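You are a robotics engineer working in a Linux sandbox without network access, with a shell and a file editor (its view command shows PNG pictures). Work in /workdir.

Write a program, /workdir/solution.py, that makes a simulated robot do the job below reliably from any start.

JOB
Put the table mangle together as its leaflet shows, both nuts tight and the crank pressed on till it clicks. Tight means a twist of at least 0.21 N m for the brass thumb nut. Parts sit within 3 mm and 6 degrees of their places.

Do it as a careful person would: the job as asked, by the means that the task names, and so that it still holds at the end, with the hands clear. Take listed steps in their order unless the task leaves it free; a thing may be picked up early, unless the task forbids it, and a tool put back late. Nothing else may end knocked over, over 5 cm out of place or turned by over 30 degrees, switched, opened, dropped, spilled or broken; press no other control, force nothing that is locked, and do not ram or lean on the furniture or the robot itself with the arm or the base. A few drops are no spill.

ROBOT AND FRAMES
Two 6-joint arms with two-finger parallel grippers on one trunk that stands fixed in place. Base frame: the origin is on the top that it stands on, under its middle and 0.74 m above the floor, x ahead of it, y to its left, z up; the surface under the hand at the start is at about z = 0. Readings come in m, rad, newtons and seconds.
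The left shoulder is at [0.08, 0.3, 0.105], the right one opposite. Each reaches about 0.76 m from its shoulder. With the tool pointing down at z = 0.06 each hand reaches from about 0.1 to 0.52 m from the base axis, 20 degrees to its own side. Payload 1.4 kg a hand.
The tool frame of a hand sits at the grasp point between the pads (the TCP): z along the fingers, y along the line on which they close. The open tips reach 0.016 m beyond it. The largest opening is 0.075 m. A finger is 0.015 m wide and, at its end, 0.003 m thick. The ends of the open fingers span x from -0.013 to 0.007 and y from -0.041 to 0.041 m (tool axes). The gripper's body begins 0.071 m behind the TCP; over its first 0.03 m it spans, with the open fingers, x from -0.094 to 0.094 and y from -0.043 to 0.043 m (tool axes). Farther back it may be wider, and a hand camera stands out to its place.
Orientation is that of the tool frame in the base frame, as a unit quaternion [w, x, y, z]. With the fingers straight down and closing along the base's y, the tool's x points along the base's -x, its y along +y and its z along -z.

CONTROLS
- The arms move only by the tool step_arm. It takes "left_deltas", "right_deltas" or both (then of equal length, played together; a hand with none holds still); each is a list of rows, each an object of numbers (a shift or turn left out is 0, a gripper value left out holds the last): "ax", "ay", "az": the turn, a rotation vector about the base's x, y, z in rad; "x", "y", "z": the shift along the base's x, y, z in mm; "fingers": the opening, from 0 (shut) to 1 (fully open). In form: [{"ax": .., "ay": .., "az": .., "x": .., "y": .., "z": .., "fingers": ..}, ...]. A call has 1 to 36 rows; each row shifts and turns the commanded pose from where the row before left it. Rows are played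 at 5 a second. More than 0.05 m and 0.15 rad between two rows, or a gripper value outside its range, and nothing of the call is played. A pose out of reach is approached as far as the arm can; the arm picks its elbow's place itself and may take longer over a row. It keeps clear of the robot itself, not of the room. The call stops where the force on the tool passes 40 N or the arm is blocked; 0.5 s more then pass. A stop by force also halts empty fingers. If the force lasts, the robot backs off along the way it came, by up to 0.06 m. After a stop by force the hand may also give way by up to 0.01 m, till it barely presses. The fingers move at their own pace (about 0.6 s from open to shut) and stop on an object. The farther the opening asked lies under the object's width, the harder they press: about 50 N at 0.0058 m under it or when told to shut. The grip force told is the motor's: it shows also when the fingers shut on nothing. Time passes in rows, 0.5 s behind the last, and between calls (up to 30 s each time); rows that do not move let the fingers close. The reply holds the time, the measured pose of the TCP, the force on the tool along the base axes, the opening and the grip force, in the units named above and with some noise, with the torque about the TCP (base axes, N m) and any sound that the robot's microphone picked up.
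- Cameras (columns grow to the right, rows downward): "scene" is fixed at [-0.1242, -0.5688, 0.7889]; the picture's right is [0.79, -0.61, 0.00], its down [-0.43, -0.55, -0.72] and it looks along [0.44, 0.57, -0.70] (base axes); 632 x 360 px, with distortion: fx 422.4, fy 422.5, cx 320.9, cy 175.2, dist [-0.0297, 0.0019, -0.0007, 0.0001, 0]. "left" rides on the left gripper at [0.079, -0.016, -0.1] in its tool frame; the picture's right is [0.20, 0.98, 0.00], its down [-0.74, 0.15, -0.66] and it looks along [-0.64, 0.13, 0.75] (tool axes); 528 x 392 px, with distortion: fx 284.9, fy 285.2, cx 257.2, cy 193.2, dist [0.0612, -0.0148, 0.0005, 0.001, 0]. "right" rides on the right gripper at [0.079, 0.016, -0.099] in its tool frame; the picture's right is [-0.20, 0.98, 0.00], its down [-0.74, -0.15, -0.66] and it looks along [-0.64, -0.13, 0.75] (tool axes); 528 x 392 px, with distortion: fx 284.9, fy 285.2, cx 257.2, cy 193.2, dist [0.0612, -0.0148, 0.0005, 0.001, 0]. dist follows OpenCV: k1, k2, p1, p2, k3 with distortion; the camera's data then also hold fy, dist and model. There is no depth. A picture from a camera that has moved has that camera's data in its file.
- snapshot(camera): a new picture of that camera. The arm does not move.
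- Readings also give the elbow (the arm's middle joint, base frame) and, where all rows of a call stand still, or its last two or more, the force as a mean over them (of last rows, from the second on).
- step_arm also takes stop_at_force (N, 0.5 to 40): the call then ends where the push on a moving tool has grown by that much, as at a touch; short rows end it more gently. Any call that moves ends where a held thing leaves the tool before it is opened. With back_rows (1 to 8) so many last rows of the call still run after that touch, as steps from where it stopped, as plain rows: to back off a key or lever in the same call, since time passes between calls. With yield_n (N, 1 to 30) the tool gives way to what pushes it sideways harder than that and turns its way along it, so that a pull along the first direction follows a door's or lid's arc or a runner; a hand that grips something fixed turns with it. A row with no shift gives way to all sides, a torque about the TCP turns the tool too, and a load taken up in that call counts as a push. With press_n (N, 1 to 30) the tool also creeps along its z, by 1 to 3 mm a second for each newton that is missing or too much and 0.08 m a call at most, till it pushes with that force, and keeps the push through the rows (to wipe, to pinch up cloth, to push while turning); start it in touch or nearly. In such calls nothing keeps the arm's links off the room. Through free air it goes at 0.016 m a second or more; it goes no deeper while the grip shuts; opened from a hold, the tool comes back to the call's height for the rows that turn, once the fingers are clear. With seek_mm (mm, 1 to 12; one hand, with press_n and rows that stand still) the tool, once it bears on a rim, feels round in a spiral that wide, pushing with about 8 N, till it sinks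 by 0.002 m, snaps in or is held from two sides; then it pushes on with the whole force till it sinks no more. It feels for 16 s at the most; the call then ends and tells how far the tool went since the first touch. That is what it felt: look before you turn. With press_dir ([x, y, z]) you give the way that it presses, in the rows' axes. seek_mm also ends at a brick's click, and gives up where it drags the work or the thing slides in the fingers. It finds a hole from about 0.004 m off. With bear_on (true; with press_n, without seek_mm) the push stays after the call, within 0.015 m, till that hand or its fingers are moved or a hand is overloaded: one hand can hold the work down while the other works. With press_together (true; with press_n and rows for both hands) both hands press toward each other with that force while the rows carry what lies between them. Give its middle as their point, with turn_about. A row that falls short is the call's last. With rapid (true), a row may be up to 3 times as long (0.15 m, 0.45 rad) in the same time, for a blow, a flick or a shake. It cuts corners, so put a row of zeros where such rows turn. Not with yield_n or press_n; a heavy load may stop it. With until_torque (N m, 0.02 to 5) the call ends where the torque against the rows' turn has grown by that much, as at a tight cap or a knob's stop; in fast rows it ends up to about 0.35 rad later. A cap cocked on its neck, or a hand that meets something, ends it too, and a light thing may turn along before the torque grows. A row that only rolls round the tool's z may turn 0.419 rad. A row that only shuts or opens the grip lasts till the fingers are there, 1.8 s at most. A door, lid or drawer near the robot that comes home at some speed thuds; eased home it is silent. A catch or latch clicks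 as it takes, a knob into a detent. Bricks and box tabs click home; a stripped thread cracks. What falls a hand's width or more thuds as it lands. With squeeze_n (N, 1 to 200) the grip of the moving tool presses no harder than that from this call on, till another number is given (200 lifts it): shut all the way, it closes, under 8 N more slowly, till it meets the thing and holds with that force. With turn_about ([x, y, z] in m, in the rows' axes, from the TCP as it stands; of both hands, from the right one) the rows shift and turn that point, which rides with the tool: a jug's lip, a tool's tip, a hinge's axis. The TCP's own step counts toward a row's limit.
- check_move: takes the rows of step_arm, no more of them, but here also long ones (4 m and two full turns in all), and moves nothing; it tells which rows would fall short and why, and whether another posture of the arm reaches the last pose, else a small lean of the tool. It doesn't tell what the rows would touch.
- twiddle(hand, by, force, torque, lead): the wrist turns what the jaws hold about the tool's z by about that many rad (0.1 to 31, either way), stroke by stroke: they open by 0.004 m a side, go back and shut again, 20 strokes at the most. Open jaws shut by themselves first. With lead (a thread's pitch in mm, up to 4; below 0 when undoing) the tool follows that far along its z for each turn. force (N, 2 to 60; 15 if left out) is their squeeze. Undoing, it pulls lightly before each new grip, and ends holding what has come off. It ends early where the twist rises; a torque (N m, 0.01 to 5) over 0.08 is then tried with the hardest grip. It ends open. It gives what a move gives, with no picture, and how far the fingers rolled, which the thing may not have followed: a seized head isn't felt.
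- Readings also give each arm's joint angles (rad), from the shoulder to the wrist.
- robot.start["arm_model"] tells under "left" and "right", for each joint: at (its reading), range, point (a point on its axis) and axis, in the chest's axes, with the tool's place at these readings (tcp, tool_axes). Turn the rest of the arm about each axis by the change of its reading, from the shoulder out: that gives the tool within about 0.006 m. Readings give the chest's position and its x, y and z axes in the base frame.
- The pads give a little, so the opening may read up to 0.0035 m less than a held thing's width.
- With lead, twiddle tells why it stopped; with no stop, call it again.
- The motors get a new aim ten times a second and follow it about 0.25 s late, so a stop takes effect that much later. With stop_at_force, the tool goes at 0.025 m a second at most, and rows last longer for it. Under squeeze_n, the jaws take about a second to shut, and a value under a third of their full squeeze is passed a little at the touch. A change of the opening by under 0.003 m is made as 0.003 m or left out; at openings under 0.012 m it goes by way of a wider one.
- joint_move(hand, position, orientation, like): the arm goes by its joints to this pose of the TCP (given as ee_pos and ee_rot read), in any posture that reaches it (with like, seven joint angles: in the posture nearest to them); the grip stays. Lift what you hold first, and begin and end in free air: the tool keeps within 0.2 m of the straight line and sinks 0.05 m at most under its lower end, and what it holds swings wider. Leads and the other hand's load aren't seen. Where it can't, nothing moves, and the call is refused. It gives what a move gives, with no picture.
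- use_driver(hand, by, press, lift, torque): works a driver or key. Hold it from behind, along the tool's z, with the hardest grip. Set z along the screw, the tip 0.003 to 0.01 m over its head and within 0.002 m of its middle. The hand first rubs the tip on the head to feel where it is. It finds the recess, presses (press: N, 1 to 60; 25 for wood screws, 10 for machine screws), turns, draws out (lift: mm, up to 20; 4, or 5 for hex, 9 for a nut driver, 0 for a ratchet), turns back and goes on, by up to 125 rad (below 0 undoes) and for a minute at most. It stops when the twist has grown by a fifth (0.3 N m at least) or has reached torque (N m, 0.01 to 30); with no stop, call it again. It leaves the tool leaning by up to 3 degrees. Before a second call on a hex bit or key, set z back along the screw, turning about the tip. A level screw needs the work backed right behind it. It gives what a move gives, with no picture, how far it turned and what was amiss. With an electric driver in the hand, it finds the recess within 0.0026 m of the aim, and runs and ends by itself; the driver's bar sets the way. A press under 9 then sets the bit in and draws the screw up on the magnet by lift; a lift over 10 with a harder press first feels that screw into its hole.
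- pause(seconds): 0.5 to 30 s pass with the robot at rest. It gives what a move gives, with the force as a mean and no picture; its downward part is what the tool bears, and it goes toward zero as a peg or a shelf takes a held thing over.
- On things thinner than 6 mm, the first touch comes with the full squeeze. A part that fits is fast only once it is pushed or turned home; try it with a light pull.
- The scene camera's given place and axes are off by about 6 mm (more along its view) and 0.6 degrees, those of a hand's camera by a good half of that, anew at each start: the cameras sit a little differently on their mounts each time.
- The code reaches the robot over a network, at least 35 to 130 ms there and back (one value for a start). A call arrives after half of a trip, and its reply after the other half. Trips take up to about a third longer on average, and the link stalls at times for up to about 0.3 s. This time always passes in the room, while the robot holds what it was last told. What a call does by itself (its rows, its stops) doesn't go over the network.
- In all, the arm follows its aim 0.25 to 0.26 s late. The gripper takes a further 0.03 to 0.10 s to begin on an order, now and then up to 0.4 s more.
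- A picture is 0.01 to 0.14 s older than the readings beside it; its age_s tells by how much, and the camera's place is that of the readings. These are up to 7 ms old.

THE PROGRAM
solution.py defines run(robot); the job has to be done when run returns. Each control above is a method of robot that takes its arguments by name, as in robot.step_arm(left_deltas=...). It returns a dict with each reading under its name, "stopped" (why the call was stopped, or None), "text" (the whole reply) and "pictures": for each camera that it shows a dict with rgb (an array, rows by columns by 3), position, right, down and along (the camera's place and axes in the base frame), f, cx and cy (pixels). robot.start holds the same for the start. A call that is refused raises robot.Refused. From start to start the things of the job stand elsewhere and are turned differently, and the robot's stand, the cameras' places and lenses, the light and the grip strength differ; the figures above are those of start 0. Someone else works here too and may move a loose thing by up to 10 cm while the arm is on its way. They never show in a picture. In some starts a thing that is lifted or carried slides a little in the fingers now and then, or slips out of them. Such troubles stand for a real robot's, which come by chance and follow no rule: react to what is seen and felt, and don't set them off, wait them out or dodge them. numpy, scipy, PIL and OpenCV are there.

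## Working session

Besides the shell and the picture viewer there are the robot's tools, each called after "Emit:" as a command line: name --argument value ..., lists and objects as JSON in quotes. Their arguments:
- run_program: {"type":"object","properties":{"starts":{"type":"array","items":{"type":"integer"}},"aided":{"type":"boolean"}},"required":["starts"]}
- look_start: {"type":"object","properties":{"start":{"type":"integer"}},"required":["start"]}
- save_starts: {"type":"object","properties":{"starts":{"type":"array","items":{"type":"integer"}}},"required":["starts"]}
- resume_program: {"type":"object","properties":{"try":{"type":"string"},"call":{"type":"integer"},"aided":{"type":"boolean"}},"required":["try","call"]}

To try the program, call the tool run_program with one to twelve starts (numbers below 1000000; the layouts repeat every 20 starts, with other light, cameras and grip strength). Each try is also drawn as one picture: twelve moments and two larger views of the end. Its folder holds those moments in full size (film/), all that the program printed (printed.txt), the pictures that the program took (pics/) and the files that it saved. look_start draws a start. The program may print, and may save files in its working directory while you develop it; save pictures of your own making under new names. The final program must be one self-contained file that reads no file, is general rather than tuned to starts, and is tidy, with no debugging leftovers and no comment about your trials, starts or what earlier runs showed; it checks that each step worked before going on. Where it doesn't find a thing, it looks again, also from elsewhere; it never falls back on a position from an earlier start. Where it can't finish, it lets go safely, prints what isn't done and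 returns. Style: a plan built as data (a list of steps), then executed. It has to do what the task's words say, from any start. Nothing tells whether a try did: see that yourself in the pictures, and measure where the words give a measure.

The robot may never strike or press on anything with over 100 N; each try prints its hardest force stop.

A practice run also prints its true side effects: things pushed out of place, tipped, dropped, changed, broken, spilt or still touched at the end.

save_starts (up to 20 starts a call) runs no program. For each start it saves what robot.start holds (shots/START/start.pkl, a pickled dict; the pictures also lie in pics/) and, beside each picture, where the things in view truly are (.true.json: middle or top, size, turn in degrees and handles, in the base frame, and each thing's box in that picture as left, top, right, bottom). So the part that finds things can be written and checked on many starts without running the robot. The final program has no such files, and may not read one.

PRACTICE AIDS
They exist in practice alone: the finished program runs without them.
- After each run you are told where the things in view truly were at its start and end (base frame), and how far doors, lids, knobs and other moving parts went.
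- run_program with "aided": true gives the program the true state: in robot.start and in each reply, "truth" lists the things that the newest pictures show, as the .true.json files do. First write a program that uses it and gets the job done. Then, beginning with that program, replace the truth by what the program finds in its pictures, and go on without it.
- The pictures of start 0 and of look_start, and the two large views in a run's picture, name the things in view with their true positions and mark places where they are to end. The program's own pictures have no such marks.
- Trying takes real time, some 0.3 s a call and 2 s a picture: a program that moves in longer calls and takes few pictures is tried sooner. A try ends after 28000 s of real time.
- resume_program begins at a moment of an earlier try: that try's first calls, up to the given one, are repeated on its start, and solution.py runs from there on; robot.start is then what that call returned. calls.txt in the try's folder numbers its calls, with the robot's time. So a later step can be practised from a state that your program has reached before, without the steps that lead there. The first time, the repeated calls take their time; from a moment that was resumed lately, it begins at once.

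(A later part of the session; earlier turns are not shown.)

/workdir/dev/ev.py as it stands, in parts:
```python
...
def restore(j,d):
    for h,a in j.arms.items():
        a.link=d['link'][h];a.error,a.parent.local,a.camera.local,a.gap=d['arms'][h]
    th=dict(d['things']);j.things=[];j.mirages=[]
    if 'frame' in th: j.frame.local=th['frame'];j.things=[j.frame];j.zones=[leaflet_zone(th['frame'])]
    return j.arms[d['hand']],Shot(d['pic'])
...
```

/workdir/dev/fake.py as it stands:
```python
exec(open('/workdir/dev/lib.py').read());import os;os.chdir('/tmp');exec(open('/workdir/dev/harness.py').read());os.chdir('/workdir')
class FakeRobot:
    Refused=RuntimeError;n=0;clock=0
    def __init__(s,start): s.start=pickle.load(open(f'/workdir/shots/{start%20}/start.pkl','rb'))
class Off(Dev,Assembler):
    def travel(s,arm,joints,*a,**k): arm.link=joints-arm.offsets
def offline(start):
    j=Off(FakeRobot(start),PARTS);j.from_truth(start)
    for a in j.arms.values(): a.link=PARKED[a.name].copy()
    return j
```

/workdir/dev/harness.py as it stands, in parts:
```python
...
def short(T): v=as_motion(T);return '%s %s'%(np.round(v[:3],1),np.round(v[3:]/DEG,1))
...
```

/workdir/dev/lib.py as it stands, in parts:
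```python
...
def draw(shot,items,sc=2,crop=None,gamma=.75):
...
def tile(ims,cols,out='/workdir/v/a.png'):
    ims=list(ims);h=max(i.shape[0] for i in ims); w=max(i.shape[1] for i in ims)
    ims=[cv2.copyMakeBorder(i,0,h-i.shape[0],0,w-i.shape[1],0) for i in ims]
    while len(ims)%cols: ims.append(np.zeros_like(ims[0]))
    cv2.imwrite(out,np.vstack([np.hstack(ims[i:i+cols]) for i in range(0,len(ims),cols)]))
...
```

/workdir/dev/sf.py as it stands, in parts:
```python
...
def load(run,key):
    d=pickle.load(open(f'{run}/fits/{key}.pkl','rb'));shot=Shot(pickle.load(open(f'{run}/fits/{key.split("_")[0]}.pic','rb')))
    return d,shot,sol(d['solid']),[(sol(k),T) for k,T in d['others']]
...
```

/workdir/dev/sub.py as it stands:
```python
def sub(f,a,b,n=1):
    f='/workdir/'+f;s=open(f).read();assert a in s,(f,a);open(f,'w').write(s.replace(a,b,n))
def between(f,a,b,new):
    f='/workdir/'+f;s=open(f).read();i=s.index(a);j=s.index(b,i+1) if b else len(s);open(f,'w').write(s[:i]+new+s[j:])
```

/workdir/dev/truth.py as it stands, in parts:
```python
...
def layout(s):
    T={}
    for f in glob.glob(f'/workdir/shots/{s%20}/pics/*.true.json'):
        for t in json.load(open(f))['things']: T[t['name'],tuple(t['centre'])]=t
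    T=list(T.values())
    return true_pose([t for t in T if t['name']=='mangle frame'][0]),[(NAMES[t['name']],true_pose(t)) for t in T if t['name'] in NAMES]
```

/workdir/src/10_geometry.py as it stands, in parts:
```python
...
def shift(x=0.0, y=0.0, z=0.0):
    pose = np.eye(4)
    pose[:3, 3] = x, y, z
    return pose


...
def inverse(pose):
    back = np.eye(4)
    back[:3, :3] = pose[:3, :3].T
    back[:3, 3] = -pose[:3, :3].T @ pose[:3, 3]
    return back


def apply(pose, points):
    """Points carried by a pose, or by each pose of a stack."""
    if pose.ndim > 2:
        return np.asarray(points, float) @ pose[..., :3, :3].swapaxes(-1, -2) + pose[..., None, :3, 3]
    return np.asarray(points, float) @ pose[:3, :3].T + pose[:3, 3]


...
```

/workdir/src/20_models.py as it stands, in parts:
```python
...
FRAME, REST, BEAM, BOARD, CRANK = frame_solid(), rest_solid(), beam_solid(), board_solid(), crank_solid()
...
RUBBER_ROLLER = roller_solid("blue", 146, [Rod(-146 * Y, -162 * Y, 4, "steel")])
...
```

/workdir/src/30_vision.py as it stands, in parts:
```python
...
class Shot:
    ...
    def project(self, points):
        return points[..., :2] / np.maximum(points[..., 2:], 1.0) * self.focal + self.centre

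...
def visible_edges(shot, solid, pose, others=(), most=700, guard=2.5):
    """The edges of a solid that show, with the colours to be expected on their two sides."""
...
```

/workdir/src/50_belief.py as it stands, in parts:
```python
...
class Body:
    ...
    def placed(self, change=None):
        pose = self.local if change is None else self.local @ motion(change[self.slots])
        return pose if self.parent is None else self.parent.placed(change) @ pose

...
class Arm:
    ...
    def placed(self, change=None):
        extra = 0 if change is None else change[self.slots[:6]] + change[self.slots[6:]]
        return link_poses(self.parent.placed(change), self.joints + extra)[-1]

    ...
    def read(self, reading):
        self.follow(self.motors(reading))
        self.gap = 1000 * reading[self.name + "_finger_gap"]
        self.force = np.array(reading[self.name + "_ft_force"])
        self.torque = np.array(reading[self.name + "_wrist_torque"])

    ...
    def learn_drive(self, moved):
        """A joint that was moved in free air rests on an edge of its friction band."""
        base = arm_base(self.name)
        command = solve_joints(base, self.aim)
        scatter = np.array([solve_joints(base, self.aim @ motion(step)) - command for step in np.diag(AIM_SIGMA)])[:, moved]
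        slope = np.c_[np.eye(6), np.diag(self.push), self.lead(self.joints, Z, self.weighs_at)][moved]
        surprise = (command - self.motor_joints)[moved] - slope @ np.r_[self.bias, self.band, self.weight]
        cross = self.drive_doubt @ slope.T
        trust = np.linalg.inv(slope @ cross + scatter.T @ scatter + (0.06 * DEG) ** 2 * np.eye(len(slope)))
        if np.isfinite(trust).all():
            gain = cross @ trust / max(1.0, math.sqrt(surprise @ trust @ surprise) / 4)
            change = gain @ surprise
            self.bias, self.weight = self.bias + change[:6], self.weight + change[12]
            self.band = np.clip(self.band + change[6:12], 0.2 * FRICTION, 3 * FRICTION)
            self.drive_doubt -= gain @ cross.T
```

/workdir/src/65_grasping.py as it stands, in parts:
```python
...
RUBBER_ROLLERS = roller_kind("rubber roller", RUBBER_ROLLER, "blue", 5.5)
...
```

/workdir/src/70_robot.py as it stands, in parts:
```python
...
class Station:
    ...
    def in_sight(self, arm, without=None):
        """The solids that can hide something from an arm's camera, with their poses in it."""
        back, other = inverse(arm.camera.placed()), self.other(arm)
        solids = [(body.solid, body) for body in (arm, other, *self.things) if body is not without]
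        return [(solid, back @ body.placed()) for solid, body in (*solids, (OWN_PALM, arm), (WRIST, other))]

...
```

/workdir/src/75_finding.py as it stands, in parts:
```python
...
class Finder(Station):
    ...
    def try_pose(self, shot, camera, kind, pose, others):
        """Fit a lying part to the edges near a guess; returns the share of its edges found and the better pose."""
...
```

Emit:
run_program --starts '[2,5,11,16]'

```text
start 2: the program ran to its end; ended at 1814 s after 987 calls; force stops 0; side effects: none; picture: runs/022_start2/film.png
truly, at the start (base frame, m): mangle frame middle [0.434, 0.007, 0.091], turned -91.0 degrees; bronze bearing middle [0.238, -0.443, 0.012], turned 8.0 degrees; pressure block middle [0.319, -0.255, 0.023], turned -94.0 degrees; coil spring middle [0.373, -0.259, 0.017], turned -94.0 degrees; bronze bearing middle [0.256, -0.323, 0.016], turned -94.0 degrees; pressure block middle [0.314, -0.327, 0.023], turned -94.0 degrees; coil spring middle [0.368, -0.33, 0.017], turned -94.0 degrees; wooden roller middle [0.214, -0.017, 0.032], turned 6.0 degrees; rubber roller middle [0.291, -0.02, 0.032], turned 6.0 degrees; feed board middle [0.317, 0.31, 0.015], turned 5.0 degrees; feed board middle [0.325, 0.23, 0.015], turned 5.0 degrees; top beam middle [0.309, 0.401, 0.02], turned 5.0 degrees; brass thumb nut middle [0.425, -0.262, 0.012], turned -94.0 degrees; brass thumb nut middle [0.42, -0.334, 0.012], turned -94.0 degrees; mangle crank middle [0.49, -0.302, 0.015], turned -5.0 degrees; small parts tray middle [0.381, -0.295, 0.006], turned -94.0 degrees
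truly, at the end (base frame, m): mangle frame middle [0.434, 0.007, 0.091], turned -91.0 degrees; pressure block middle [0.431, -0.117, 0.12], turned -91.0 degrees; wooden roller middle [0.433, 0.009, 0.058], turned -1.0 degrees; rubber roller middle [0.434, -0.003, 0.102], turned -1.0 degrees; feed board middle [0.247, 0.051, 0.017], turned 0.0 degrees; feed board middle [0.382, 0.008, 0.077], turned -91.0 degrees; top beam middle [0.433, 0.008, 0.171], turned -91.0 degrees; brass thumb nut middle [0.413, 0.132, 0.173], turned -61.0 degrees; mangle crank middle [0.49, -0.302, 0.015], turned -5.0 degrees
frame 1/0.0; MISSING bearing; spring 7/0
#93 fit the right bearing: the bearing is not where it was
#213 fit the wooden roller: no way to bring the wooden roller to its place
#963 fit the rear feed board: math domain error
#964 fit the rear feed board: math domain error
#966 fit the rear feed board: math domain error
#968 fit the rear feed board: row 1 steps farther than a row can; nothing moved
#969 fit the rear feed board: math domain error
#981 fit the rear feed board: the arm did not get where it was sent
#982 fit the rear feed board: row 1 steps farther than a row can; nothing moved
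FAILED fit the rear feed board

start 5: the program ran to its end; ended at 346 s after 143 calls; force stops 0; side effects: none; picture: runs/022_start5/film.png
truly, at the start (base frame, m): mangle frame middle [0.446, 0.106, 0.091], turned -89.0 degrees; bronze bearing middle [0.265, -0.242, 0.016], turned 8.0 degrees; pressure block middle [0.325, -0.209, 0.023], turned -91.0 degrees; coil spring middle [0.379, -0.209, 0.017], turned -91.0 degrees; bronze bearing middle [0.161, -0.303, 0.012], turned 120.0 degrees; pressure block middle [0.324, -0.281, 0.023], turned -91.0 degrees; coil spring middle [0.378, -0.281, 0.017], turned -91.0 degrees; wooden roller middle [0.232, 0.049, 0.032], turned 0.0 degrees; rubber roller middle [0.308, 0.038, 0.032], turned 0.0 degrees; feed board middle [0.319, 0.417, 0.015], turned -3.0 degrees; feed board middle [0.315, 0.337, 0.015], turned -3.0 degrees; top beam middle [0.323, 0.509, 0.02], turned -3.0 degrees; brass thumb nut middle [0.431, -0.21, 0.012], turned -91.0 degrees; brass thumb nut middle [0.43, -0.282, 0.012], turned -91.0 degrees; mangle crank middle [0.499, -0.246, 0.015], turned -2.0 degrees; small parts tray middle [0.389, -0.245, 0.006], turned -91.0 degrees
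truly, at the end (base frame, m): mangle frame middle [0.446, 0.106, 0.091], turned -89.0 degrees; pressure block middle [0.325, -0.209, 0.023], turned -91.0 degrees; coil spring middle [0.379, -0.209, 0.017], turned -91.0 degrees; bronze bearing middle [0.161, -0.303, 0.012], turned 120.0 degrees; pressure block middle [0.324, -0.281, 0.023], turned -91.0 degrees; coil spring middle [0.378, -0.281, 0.017], turned -91.0 degrees; wooden roller middle [0.232, 0.049, 0.032], turned 0.0 degrees; rubber roller middle [0.308, 0.038, 0.032], turned 0.0 degrees; feed board middle [0.319, 0.417, 0.015], turned -3.0 degrees; feed board middle [0.315, 0.337, 0.015], turned -3.0 degrees; top beam middle [0.323, 0.509, 0.02], turned -3.0 degrees; brass thumb nut middle [0.431, -0.21, 0.012], turned -91.0 degrees; brass thumb nut middle [0.43, -0.282, 0.012], turned -91.0 degrees; mangle crank middle [0.499, -0.246, 0.015], turned -2.0 degrees
frame 4/0.1; bearing 25/180; pressure block 682/88; MISSING top beam
#142 fit the left bearing: no way to bring the bearing to its place
#142 fit the left bearing: no way to bring the bearing to its place
#142 fit the left bearing: no way to bring the bearing to its place
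#142 fit the left bearing: no way to bring the bearing to its place
#142 fit the left bearing: no way to bring the bearing to its place
#142 fit the left bearing: no way to bring the bearing to its place
#142 fit the left bearing: no way to bring the bearing to its place
FAILED fit the left bearing

start 11: the program ran to its end; ended at 824 s after 431 calls; force stops 0; side effects: mangle upper is still touched; picture: runs/022_start11/film.png
truly, at the start (base frame, m): mangle frame middle [0.445, 0.11, 0.091], turned -87.0 degrees; bronze bearing middle [0.246, -0.16, 0.016], turned 85.0 degrees; pressure block middle [0.306, -0.19, 0.023], turned -93.0 degrees; coil spring middle [0.36, -0.192, 0.017], turned -93.0 degrees; bronze bearing middle [0.156, -0.339, 0.012], turned -38.0 degrees; pressure block middle [0.303, -0.262, 0.023], turned -93.0 degrees; coil spring middle [0.357, -0.264, 0.017], turned -93.0 degrees; wooden roller middle [0.219, 0.052, 0.032], turned 1.0 degrees; rubber roller middle [0.295, 0.042, 0.032], turned 1.0 degrees; feed board middle [0.315, 0.424, 0.015], turned 11.0 degrees; feed board middle [0.329, 0.345, 0.015], turned 11.0 degrees; top beam middle [0.298, 0.514, 0.02], turned 11.0 degrees; brass thumb nut middle [0.412, -0.194, 0.012], turned -93.0 degrees; brass thumb nut middle [0.409, -0.266, 0.012], turned -93.0 degrees; mangle crank middle [0.479, -0.233, 0.015], turned -4.0 degrees; small parts tray middle [0.369, -0.229, 0.006], turned -93.0 degrees
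truly, at the end (base frame, m): mangle frame middle [0.445, 0.11, 0.091], turned -87.0 degrees; pressure block middle [0.306, -0.19, 0.023], turned -93.0 degrees; coil spring middle [0.36, -0.192, 0.017], turned -93.0 degrees; pressure block middle [0.303, -0.262, 0.023], turned -93.0 degrees; coil spring middle [0.357, -0.264, 0.017], turned -93.0 degrees; wooden roller middle [0.445, 0.11, 0.058], turned 3.0 degrees; rubber roller middle [0.437, 0.125, 0.151], turned -21.0 degrees; feed board middle [0.315, 0.424, 0.015], turned 11.0 degrees; feed board middle [0.329, 0.345, 0.015], turned 11.0 degrees; top beam middle [0.298, 0.514, 0.02], turned 11.0 degrees; brass thumb nut middle [0.412, -0.194, 0.012], turned -93.0 degrees; brass thumb nut middle [0.409, -0.266, 0.012], turned -93.0 degrees; mangle crank middle [0.479, -0.233, 0.015], turned -4.0 degrees; roller rest middle [0.258, 0.053, 0.018], turned -89.0 degrees; small parts tray middle [0.369, -0.229, 0.006], turned -93.0 degrees; long parts tray middle [0.313, 0.434, 0.006], turned -79.0 degrees
frame 5/0.4; MISSING bearing; spring 7/0; crank 8/0
#430 fit the rubber roller: the rubber roller does not go in
#431 fit the rubber roller: no clear way
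#431 fit the rubber roller: no clear way
#431 fit the rubber roller: no clear way
#431 fit the rubber roller: no clear way
#431 fit the rubber roller: no clear way
#431 fit the rubber roller: no clear way
FAILED fit the rubber roller
#431 withdraw: no clear way
#431 withdraw: no clear way
#431 withdraw: no clear way
#431 withdraw: no clear way
#431 withdraw: no clear way
#431 withdraw: no clear way
#431 withdraw: no clear way

start 16: the program ran to its end; ended at 1777 s after 1051 calls; force stops 0; side effects: none; picture: runs/022_start16/film.png
truly, at the start (base frame, m): mangle frame middle [0.453, 0.054, 0.091], turned -82.0 degrees; bronze bearing middle [0.254, -0.359, 0.016], turned -172.0 degrees; pressure block middle [0.295, -0.248, 0.023], turned -82.0 degrees; coil spring middle [0.349, -0.241, 0.017], turned -82.0 degrees; bronze bearing middle [0.235, -0.294, 0.016], turned 108.0 degrees; pressure block middle [0.305, -0.32, 0.023], turned -82.0 degrees; coil spring middle [0.358, -0.312, 0.017], turned -82.0 degrees; wooden roller middle [0.23, 0.05, 0.032], turned 0.0 degrees; rubber roller middle [0.306, 0.038, 0.032], turned 0.0 degrees; feed board middle [0.343, 0.388, 0.015], turned 7.0 degrees; feed board middle [0.353, 0.309, 0.015], turned 7.0 degrees; top beam middle [0.331, 0.479, 0.02], turned 7.0 degrees; brass thumb nut middle [0.4, -0.234, 0.012], turned -82.0 degrees; brass thumb nut middle [0.41, -0.305, 0.012], turned -82.0 degrees; mangle crank middle [0.473, -0.26, 0.015], turned 7.0 degrees; small parts tray middle [0.364, -0.276, 0.006], turned -82.0 degrees
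truly, at the end (base frame, m): mangle frame middle [0.453, 0.054, 0.091], turned -82.0 degrees; pressure block middle [0.435, 0.178, 0.12], turned 98.0 degrees; wooden roller middle [0.453, 0.053, 0.058], turned 8.0 degrees; rubber roller middle [0.456, 0.042, 0.102], turned 8.0 degrees; feed board middle [0.35, 0.382, 0.015], turned -91.0 degrees; feed board middle [0.402, 0.047, 0.077], turned -82.0 degrees; top beam middle [0.452, 0.055, 0.171], turned -82.0 degrees; brass thumb nut middle [0.493, -0.065, 0.173], turned -95.0 degrees; brass thumb nut middle [0.414, 0.174, 0.173], turned -20.0 degrees; mangle crank middle [0.473, -0.26, 0.015], turned 7.0 degrees
frame 1/0.0
#767 tighten the right nut: math domain error
#1044 fit the rear feed board: math domain error
#1045 fit the rear feed board: math domain error
#1046 fit the rear feed board: math domain error
#1047 fit the rear feed board: math domain error
#1048 fit the rear feed board: math domain error
#1049 fit the rear feed board: math domain error
#1050 fit the rear feed board: math domain error
FAILED fit the rear feed board
#1051 withdraw: math domain error
```

```bash
cd /workdir; grep -n -A9 -m1 "TROUBLE #963" runs/022_start2/log.txt | cut -c1-170; grep -B14 -m1 "TROUBLE #963" runs/022_start2/log.txt | cut -c1-210; echo; grep -B8 -A9 -m1 "TROUBLE #767" runs/022_start16/log.txt | cut -c1-210;  echo; grep -B8 -A9 -m1 "TROUBLE #1044" runs/022_start16/log.txt | cut -c1-210; grep STEP runs/022_start2/log.txt | tr '\n' ';'
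```

```text
1864:TROUBLE #963 fit the rear feed board: math domain error 
1865- Traceback (most recent call last):
1866-  File "solution.py", line 2519, in play
1867-    super().play(arm,path,*a,**k);q=np.atleast_2d(path)[-1];T=link_poses(arm.parent.local,q)[-1]
1868-    ~~~~~~~~~~~~^^^^^^^^^^^^^^^^^
1869-  File "solution.py", line 1503, in play
1870-    arm.learn_drive(moved)
1871-    ~~~~~~~~~~~~~~~^^^^^^^
1872-  File "solution.py", line 1007, in learn_drive
1873-    gain = cross @ trust / max(1.0, math.sqrt(surprise @ trust @ surprise) / 4)
    #951 l feed board sup 0.71 n 262 fit [ 1.4 -0.2 -1.5] [ 0.1 -0.8  0.1] d 190
      play #952 l 3 off [ 0.6 -0.6 -0.1] dq [-0.1   0.38 -0.36  0.26 -0.1  -0.6 ] push [-1  1  1 -1  1 -1] c [ 0.2  -0.28  0.12 -0.03  0.34  0.82] w [0.18 0.24 0.2  0.2  0.25 0.18] F [-1.9  0.8  0.4] W 0.00
    #953 l frame sup 0.75 n 42 fit [-0.1  0.5 -0.5] [ 0. -0. -0.] d 358
    #953 l feed board sup 0.70 n 270 fit [ 0.   0.7 -1.5] [-0.  -0.3 -0. ] d 174
      play #954 l 3 off [0.6 0.1 0.3] dq [-0.02  0.16 -0.25  0.17 -0.14 -0.2 ] push [ 1  1  1 -1  1  1] c [ 0.15 -0.28  0.21 -0.05  0.38  0.9 ] w [0.17 0.24 0.2  0.21 0.25 0.2 ] F [-1.5  0.1  0.7] W 0.00
    #955 l frame sup 0.79 n 19 fit [-0.   0.8 -0.7] [0. 0. 0.] d 351
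    #955 l feed board sup 0.70 n 269 fit [-0.6  0.6 -1.1] [-0.1 -0.4 -0. ] d 158
      play #956 l 1 off [-1.1 -0.3  0.1] dq [-0.03  0.    0.03  0.22  0.02 -0.12] push [ 1  1  1 -1  1  1] c [ 0.07 -0.27  0.21 -0.1   0.42  0.94] w [0.17 0.24 0.2  0.21 0.26 0.21] F [-0.7 -1.1  0.5] W 0.00
      play #957 l 1 off [-1.2 -0.2  0.1] dq [-0.03 -0.02  0.05  0.22  0.01 -0.12] push [ 1  1  1 -1  1  1] c [ 0.07 -0.23  0.28 -0.11  0.4   0.95] w [0.17 0.24 0.2  0.21 0.25 0.21] F [-0.1 -0.4  0. ] W 0.00
      play #958 l 1 off [-0.6 -0.3 -0.5] dq [-0.03  0.04  0.09 -0.    0.11  0.2 ] push [ 1  1 -1 -1  1  1] c [ 0.04 -0.24  0.25 -0.12  0.42  0.92] w [0.17 0.24 0.2  0.21 0.25 0.21] F [ 1.7 -0.8  0.4] W 0.00
      play #959 l 1 off [-0.  -0.1  0.2] dq [-0.    0.   -0.05  0.08  0.02 -0.01] push [ 1 -1 -1 -1 -1 -1] c [ 0.04 -0.2   0.31 -0.07  0.4   0.94] w [0.16 0.25 0.21 0.21 0.25 0.2 ] F [ 3.1 -1.3 -0.9] W 0.00
      play #961 l 9 off [-1.8  0.7 -0.9] dq [ 0.03 -0.07  0.33  0.04 -0.19 -0.01] push [ 1 -1 -1  1 -1 -1] c [-0.33  0.08  0.5   0.08  0.45  1.1 ] w [0.09 0.37 0.32 0.17 0.21 0.26] F [ 0.2  0.1 -1. ] W 0.75
    #962 l frame sup 0.71 n 56 fit [-0.5  1.  -1.2] [0.1 0.  0. ] d 368
    #962 l feed board sup 0.76 n 154 fit [ 0.   0.3 -1.1] [ 0.  -0.4 -0.1] d 155
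TROUBLE #963 fit the rear feed board: math domain error 

      play #759 r 19 off [-0.8  1.1 -1.2] dq [ 0.21  0.35 -0.51  0.62  0.22 -0.31] push [-1  1 -1  1 -1 -1] c [-0.06 -0.58  1.18 -1.5  -0.24  0.76] w [0.1  0.27 0.27 0.22 0.18 0.21] F [-8.1  0.1 -4. ] W 0.00
    #760 r frame sup 0.55 n 172 fit [-0.   0.4  0.7] [ 0.1  0.  -0. ] d 309
    #760 r nut sup 0.65 n 115 fit [ 0.2  0.5 -0.5] [ 0.7 -0.3  0. ] d 141
      play #761 r 1 off [1.2 0.8 0.2] dq [ 0.02  0.35 -0.52  0.03 -0.17 -0.09] push [-1 -1  1 -1 -1 -1] c [-0.   -0.62  1.3  -1.41 -0.17  0.77] w [0.1  0.28 0.27 0.21 0.18 0.22] F [ 3.7 -0.1  1.8] W 0.00
      play #762 r 1 off [ 0.1  0.5 -0.5] dq [ 0.02  0.22 -0.22  0.16 -0.16 -0.12] push [-1 -1  1 -1  1 -1] c [ 0.2  -0.66  1.36 -1.39 -0.14  0.8 ] w [0.1  0.29 0.27 0.2  0.19 0.22] F [-2.9  0.7 -1.3] W 0.00
      play #764 r 10 off [0.4 0.2 2.2] dq [-0.34 -0.61  1.18 -1.9  -1.06 -0.24] push [ 1 -1  1 -1  1  1] c [ 0.2  -0.66  1.36 -1.39 -0.14  0.8 ] w [0.1  0.29 0.27 0.2  0.19 0.22] F [-0.6 -1.2  1.3] W 0.00
      play #765 r 10 off [-0.5 -0.9  1.2] dq [-0.01 -2.83  4.95 -4.51  0.02 -1.53] push [ 1  1 -1  1  1  1] c [ 0.2  -0.66  1.36 -1.39 -0.14  0.8 ] w [0.1  0.29 0.27 0.2  0.19 0.22] F [-2.5 -6.1 -0.1] W 0.00
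  #765 t1271 k12 z 167.4 sq 12 twist [0.09 0.12] right off [0. 0. 0.] [0. 0. 0.] F [-2.5 -6.1 -0.1] gap 27.5 W 0.00
TROUBLE #767 tighten the right nut: math domain error 
 Traceback (most recent call last):
  File "solution.py", line 2519, in play
    super().play(arm,path,*a,**k);q=np.atleast_2d(path)[-1];T=link_poses(arm.parent.local,q)[-1]
    ~~~~~~~~~~~~^^^^^^^^^^^^^^^^^
  File "solution.py", line 1503, in play
    arm.learn_drive(moved)
    ~~~~~~~~~~~~~~~^^^^^^^
  File "solution.py", line 1007, in learn_drive
    gain = cross @ trust / max(1.0, math.sqrt(surprise @ trust @ surprise) / 4)

      play #1037 l 1 off [-1.2  0.3  0.3] dq [ 0.1  -0.12  0.04  0.23  0.    0.04] push [-1  1  1 -1 -1 -1] c [-0.19 -0.01  0.03  0.05 -0.25 -0.1 ] w [0.12 0.27 0.19 0.23 0.2  0.21] F [-0.3  0.1  0. ] W 0.61
      play #1038 l 1 off [-1.   0.2 -0. ] dq [ 0.1   0.02 -0.03  0.24  0.03  0.04] push [-1  1 -1 -1 -1 -1] c [-0.35  0.01  0.02  0.   -0.22 -0.  ] w [0.13 0.25 0.2  0.25 0.2  0.2 ] F [ 0.3  0.6 -0.7] W 0.59
      play #1039 l 1 off [-0.5 -0.  -0.5] dq [-0.01  0.23 -0.1   0.19 -0.03 -0.02] push [-1  1 -1 -1 -1 -1] c [-0.58 -0.11 -0.18 -0.16 -0.07  0.29] w [0.15 0.2  0.2  0.26 0.19 0.17] F [-0.9 -0.1 -0.1] W 0.69
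      play #1040 l 3 off [ 3.2 -1.1  1.8] dq [-0.35  0.15 -0.57  0.16 -0.03  0.29] push [-1  1  1 -1 -1 -1] c [-0.58 -0.11 -0.18 -0.16 -0.07  0.29] w [0.15 0.2  0.2  0.26 0.19 0.17] F [-1.3 -0.5  0.5] W 0.69
      play #1042 l 6 off [ 1.7 -2.3  0.4] dq [-0.52  0.26 -0.34  0.17  0.02  0.09] push [-1 -1 -1  1 -1 -1] c [-0.66 -0.14 -0.11 -0.19 -0.09  0.31] w [0.15 0.2  0.2  0.26 0.19 0.17] F [-1.   0.6 -1.4] W 0.00
    #1043 l frame sup 0.24 n 12 fit [-0.4  0.  -0.4] [ 0.   0.1 -0. ] d 463
    #1043 l feed board sup 0.71 n 184 fit [-1.7  1.2  0.3] [ 0.  -1.  -0.7] d 188
  PLAN 1.1 L [] w12 pick 40/0.50 seat 40/0.25
TROUBLE #1044 fit the rear feed board: math domain error 
 Traceback (most recent call last):
  File "solution.py", line 2519, in play
    super().play(arm,path,*a,**k);q=np.atleast_2d(path)[-1];T=link_poses(arm.parent.local,q)[-1]
    ~~~~~~~~~~~~^^^^^^^^^^^^^^^^^
  File "solution.py", line 1503, in play
    arm.learn_drive(moved)
    ~~~~~~~~~~~~~~~^^^^^^^
  File "solution.py", line 1007, in learn_drive
    gain = cross @ trust / max(1.0, math.sqrt(surprise @ trust @ surprise) / 4)
STEP 0 fold the arms back #0 t0;STEP 1 find the frame #14 t17;STEP 2 take the measure of the arms #17 t28;STEP 3 find the parts #43 t102;STEP 4 fit the right bearing #85 t271;STEP 5 fit the left bearing #134 t347;STEP 6 fit the wooden roller #210 t483;STEP 7 fit the rubber roller #260 t565;STEP 8 fit the right pressure block #302 t632;STEP 9 fit the left pressure block #339 t682;STEP 10 fit the right spring #402 t781;STEP 11 fit the left spring #442 t844;STEP 12 fit the top beam #498 t947;STEP 13 fit the right nut #538 t1008;STEP 14 fit the left nut #576 t1063;STEP 15 tighten the right nut #610 t1118;STEP 16 tighten the left nut #762 t1390;STEP 17 fit the front feed board #906 t1656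;STEP 18 fit the rear feed board #943 t1715;
```

```bash
cd /workdir && python3 - <<'E'
exec(open('/workdir/dev/sub.py').read())
sub('src/50_belief.py','''            self.drive_doubt -= gain @ cross.T
''','''            self.drive_doubt -= (gain @ cross.T + cross @ gain.T) / 2
''')
E
sed -n '/STEP 5/,/TROUBLE/p' runs/022_start5/log.txt | grep -v "^      play" | cut -c1-170 | head -30; echo; sed -n '/STEP 6/,/PLAN/p' runs/022_start2/log.txt | grep -v -e "^      play" -e "^  " | cut -c1-170; sed -n '/STEP 6/,/PLAN/p' runs/022_start2/log.txt | grep -e SIGHT -e tried -e "sup " | cut -c1-170;  echo; sed -n '/STEP 7/,/TROUBLE/p' runs/022_start11/log.txt | grep -v "^      play" | cut -c1-150 | head -70
```

```text
STEP 5 fit the left bearing #140 t329
TROUBLE #142 fit the left bearing: no way to bring the bearing to its place 

STEP 6 fit the wooden roller #210 t483
TROUBLE #213 fit the wooden roller: no way to bring the wooden roller to its place 
 Traceback (most recent call last):
<run_path>.Trouble: no way to bring the wooden roller to its place

    #213 r frame sup 0.52 n 32 fit [1.9 0.1 1.2] [ 0.1 -0.1 -0.1] d 342
       tried wooden roller [210.3 -17.1  31.6] [0. 0. 6.] sup 0.59 bonus 0.42
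       tried wooden roller [209.  -23.8  40.3] [  -0.     0.1 -174. ] sup 0.73 bonus 0.36
   SIGHT #213 right 0.3s [('wooden roller', '1.09', (208, -23, 40))]
    #213 r wooden roller sup 0.74 n 203 fit [0.3 3.  1.4] [-0.  -0.   0.2] d 197
    #215 r frame sup 0.43 n 51 fit [1.5 0.  1.1] [ 0.  -0.1 -0. ] d 382
       tried wooden roller [209.4 -16.7  32.7] [0.  0.  6.1] sup 0.83 bonus 0.42
       tried wooden roller [209.3 -16.6  32.9] [-0.1 -0.   6.1] sup 0.82 bonus 0.36
   SIGHT #215 right 0.3s [('wooden roller', '1.25', (209, -16, 32)), ('wooden roller', '1.18', (209, -16, 32))]
    #215 r wooden roller sup 0.83 n 219 fit [ 0.  -0.1 -0.1] [-0.5 -0.   0. ] d 225

STEP 7 fit the rubber roller #249 t518
    #253 l frame sup 0.55 n 391 fit [-0.1  0.  -0. ] [-0.  -0.1  0. ] d 354
       match rubber roller 0 [309.6  49.   24. ] [  0.    0.  178.2] full 0.85 contrast 0.56
       tried rubber roller [312.6  45.5  23.8] [ 0.   0.  -0.2] sup 0.29 bonus 0.34
       tried rubber roller [301.8  53.4  30.7] [-0.  -0.  -0.3] sup 0.39 bonus 0.36
   SIGHT #253 left 0.3s []
    #255 l frame sup 0.57 n 391 fit [-0.9 -0.5 -0.1] [-0.1  0.1  0. ] d 307
       match rubber roller 0 [299.5  48.3  24. ] [0.  0.  1.8] full 0.75 contrast 0.52
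   SIGHT #255 left 0.0s []
    #258 l frame sup 0.00 n 4 fit [0. 0. 0.] [0. 0. 0.] d 310
       match rubber roller 0 [300.4  49.5  24. ] [  -0.    -0.  -179.4] full 0.92 contrast 0.72
   SIGHT #258 left 0.0s []
    #261 l frame sup 0.66 n 580 fit [-1.   1.  -1.2] [-0.2  0.6  0.3] d 404
       match rubber roller 0 [304.2  42.6  24. ] [  0.    0.  179.9] full 0.84 contrast 0.70
   SIGHT #261 left 0.0s []
    #263 l frame sup 0.68 n 680 fit [-0.3 -0.4 -0.6] [ 0.   0.1 -0.1] d 332
       match rubber roller 0 [294.   33.7  24. ] [ 0.   0.  -2.3] full 0.74 contrast 0.52
       tried rubber roller [298.7  53.1  31.2] [  -0.    -0.  -179.9] sup 0.62 bonus 0.32
   SIGHT #263 left 0.1s [('rubber roller', '0.94', (298, 53, 31))]
    #263 l rubber roller sup 0.62 n 158 fit [-0.3 -0.6  0.5] [-0.  0.  0.] d 354
    #265 l frame sup 0.48 n 316 fit [ 0.3 -0.2  0.1] [ 0.  -0.  -0.1] d 366
       match rubber roller 0 [310.7  51.6  24. ] [  0.    0.  177.8] full 0.82 contrast 0.53
       tried rubber roller [311.4  49.5  24.4] [ 0.   0.  -0.9] sup 0.27 bonus 0.32
   SIGHT #265 left 0.1s []
    #267 l frame sup 0.40 n 109 fit [-1.3 -0.4 -0.6] [ 0.   0.1 -0. ] d 368
       match rubber roller 0 [304.7  33.8  24. ] [  0.    0.  176.8] full 0.67 contrast 0.51
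       tried rubber roller [299.   52.4  31.4] [0.  0.  0.5] sup 0.43 bonus 0.31
   SIGHT #267 left 0.1s [('rubber roller', '0.74', (298, 52, 31))]
    #267 l rubber roller sup 0.42 n 187 fit [-0.   0.1  0.1] [ 0.3 -0.  -0. ] d 244
    #269 l frame sup 0.52 n 394 fit [-1.5 -1.5 -0.5] [ 0.  -0.  -0.3] d 343
       match rubber roller 0 [305.4  53.6  24. ] [  0.    0.  178.8] full 0.82 contrast 0.58
   SIGHT #269 left 0.0s []
    #271 l frame sup 0.62 n 492 fit [-1.3  0.8 -1. ] [-0.2  0.5  0.2] d 374
       match rubber roller 0 [300.4  43.6  24. ] [  -0.    -0.  -178.3] full 0.83 contrast 0.64
   SIGHT #271 left 0.0s []
    #273 l frame sup 0.49 n 151 fit [-1.3 -0.3 -0.6] [ 0.   0.1 -0. ] d 352
       match rubber roller 0 [304.  57.  24.] [  0.    0.  179.6] full 0.72 contrast 0.55
       match rubber roller 0 [303.2  52.7  24. ] [  -0.    -0.  -179.8] full 0.71 contrast 0.55
   SIGHT #273 left 0.1s []
    #275 l frame sup 0.72 n 577 fit [ 0.2 -0.   0.1] [-0.  -0.  -0.2] d 329
       match rubber roller 0 [294.2  49.5  24. ] [ 0.   0.  -1.6] full 0.79 contrast 0.63
   SIGHT #275 left 0.0s []
    #277 l frame sup 0.63 n 180 fit [-1.3  1.9 -1.1] [0.1 0.2 0.1] d 283
       match rubber roller 0 [298.2  49.2  24. ] [0.  0.  1.7] full 0.73 contrast 0.54
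   SIGHT #277 left 0.0s []
    #281 r frame sup 0.62 n 386 fit [ 0.5 -0.4  0.8] [ 0.2  0.2 -0.1] d 468
       match rubber roller 0 [303.8  56.2  24. ] [ 0.   0.  -8.8] full 0.57 contrast 0.37
   SIGHT #281 right 0.0s []
    #284 l frame sup 0.64 n 523 fit [-1.8  2.4 -5.6] [ 0.6  0.4 -0. ] d 441
       match rubber roller 0 [305.4  29.9  24. ] [  -0.   -0. -179.] full 0.64 contrast 0.49
       tried rubber roller [300.5  27.7  30.2] [0.  0.  0.2] sup 0.53 bonus 0.30
   SIGHT #284 left 0.2s [('rubber roller', '0.83', (300, 27, 30))]
    #284 l rubber roller sup 0.53 n 194 fit [-0.1 -0.5  0.4] [ 0.1 -0.  -0.1] d 412
    #287 l frame sup 0.56 n 54 fit [-0.  -0.7  0.3] [-0.1 -0.  -0. ] d 255
       match rubber roller 0 [298.1  54.2  24. ] [0.  0.  0.7] full 0.91 contrast 0.71
       tried rubber roller [299.5  34.1  32.4] [   0.    -0.1 -179.6] sup 0.49 bonus 0.36
   SIGHT #287 left 0.2s [('rubber roller', '0.85', (299, 34, 32))]
    #287 l rubber roller sup 0.49 n 205 fit [-0.  -0.1  0. ] [ 0. -0.  0.] d 209
  PLAN 1.3 L [] w44 pick 21/0.18 seat 33/0.08
    #290 l frame sup 0.63 n 248 fit [-0.9  1.4 -0. ] [ 0. -0.  0.] d 270
    #290 l rubber roller sup 0.54 n 107 fit [ 0.7 -0.   0.4] [-0.1 -0.  -0.3] d 164
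    #292 l frame sup 0.59 n 181 fit [-0.1  0.2  0.2] [-0. -0. -0.] d 259
    #292 l rubber roller sup 0.61 n 109 fit [-0.1 -0.2  0.7] [-0.  0. -0.] d 149
    #294 l frame sup 0.58 n 160 fit [-0.3  0.4 -0.2] [-0.  0.  0.] d 248
    #294 l rubber roller sup 0.45 n 98 fit [-0.  -0.2  0.5] [ 0.  0. -0.] d 133
    #302 l frame sup 0.63 n 251 fit [0.3 0.5 0.7] [ 0.1 -0.1 -0.1] d 267
    #302 l rubber roller sup 0.50 n 72 fit [-0.2  0.   0.2] [-0.2 -0.   0. ] d 129
    #307 l frame sup 0.65 n 200 fit [ 2.3 -1.3  0.9] [-0.1 -0.3  0.2] d 326
    #307 l rubber roller sup 0.40 n 70 fit [-0.1  0.1 -0.6] [ 0.2 -0.   0. ] d 128
    #309 l frame sup 0.62 n 122 fit [ 1.4 -1.8  0.9] [-0.1 -0.2 -0.1] d 289
```

```bash
cd /workdir && cat > /tmp/t.py <<'E'
exec(open('/workdir/dev/ev.py').read().split("if __name__")[0])
j=offline(11);ims=[];F,parts=layout(11)
for n in (253,267,287,263):
    d=pickle.load(open(f'/workdir/runs/022_start11/scans/{n}_0.pkl','rb'));arm,shot=restore(j,d);th=dict(d['things'])
    j.rest.local=th['roller rest'];j.things.append(j.rest);camera,others=arm.camera.placed(),j.in_sight(arm)
    sup,P=j.try_pose(shot,camera,RUBBER_ROLLERS,j.rest.local@shift(38,0,32),others);print(n,short(j.rest.local),short(P),sup)
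    ims.append(draw(shot,[visible_edges(shot,RUBBER_ROLLER,inverse(camera)@P,others,2000),visible_edges(shot,REST,inverse(camera)@j.rest.local,[(RUBBER_ROLLER,inverse(camera)@P)],2000)],1.5))
    px=shot.project(apply(inverse(camera)@P,np.array([(0,y,22) for y in (-80,0,80)]))).astype(int).clip(0,390);print(shot.hsv[px[:,1],px[:,0]])
tile(ims,2)
E
export OMP_NUM_THREADS=1; python3 /tmp/t.py
```

```text
253 [262.4  54.    4.2] [0.  0.  0.3] [301.6  53.3  30.9] [ 0.   0.  -0.2] 0.38200539350509644
[[215.15   0.45 148.92]
 [216.88   0.47 128.64]
 [215.82   0.39 160.28]]
267 [262.4  54.    4.2] [0.  0.  0.3] [298.6  52.7  32.5] [0.  0.  0.6] 0.4177350103855133
[[214.29   0.45 165.34]
 [216.64   0.44 131.06]
 [212.33   0.16  53.92]]
287 [262.4  54.    4.2] [0.  0.  0.3] [299.3  52.1  31.9] [0.  0.  0.3] 0.6557357311248779
[[218.46   0.36 114.5 ]
 [217.31   0.51 178.24]
 [217.08   0.49 192.66]]
263 [262.4  54.    4.2] [0.  0.  0.3] [299.4  54.7  32.7] [0.  0.  0.2] 0.6190257668495178
[[215.16   0.5  145.56]
 [213.98   0.49 183.37]
 [214.7    0.47 191.41]]
```

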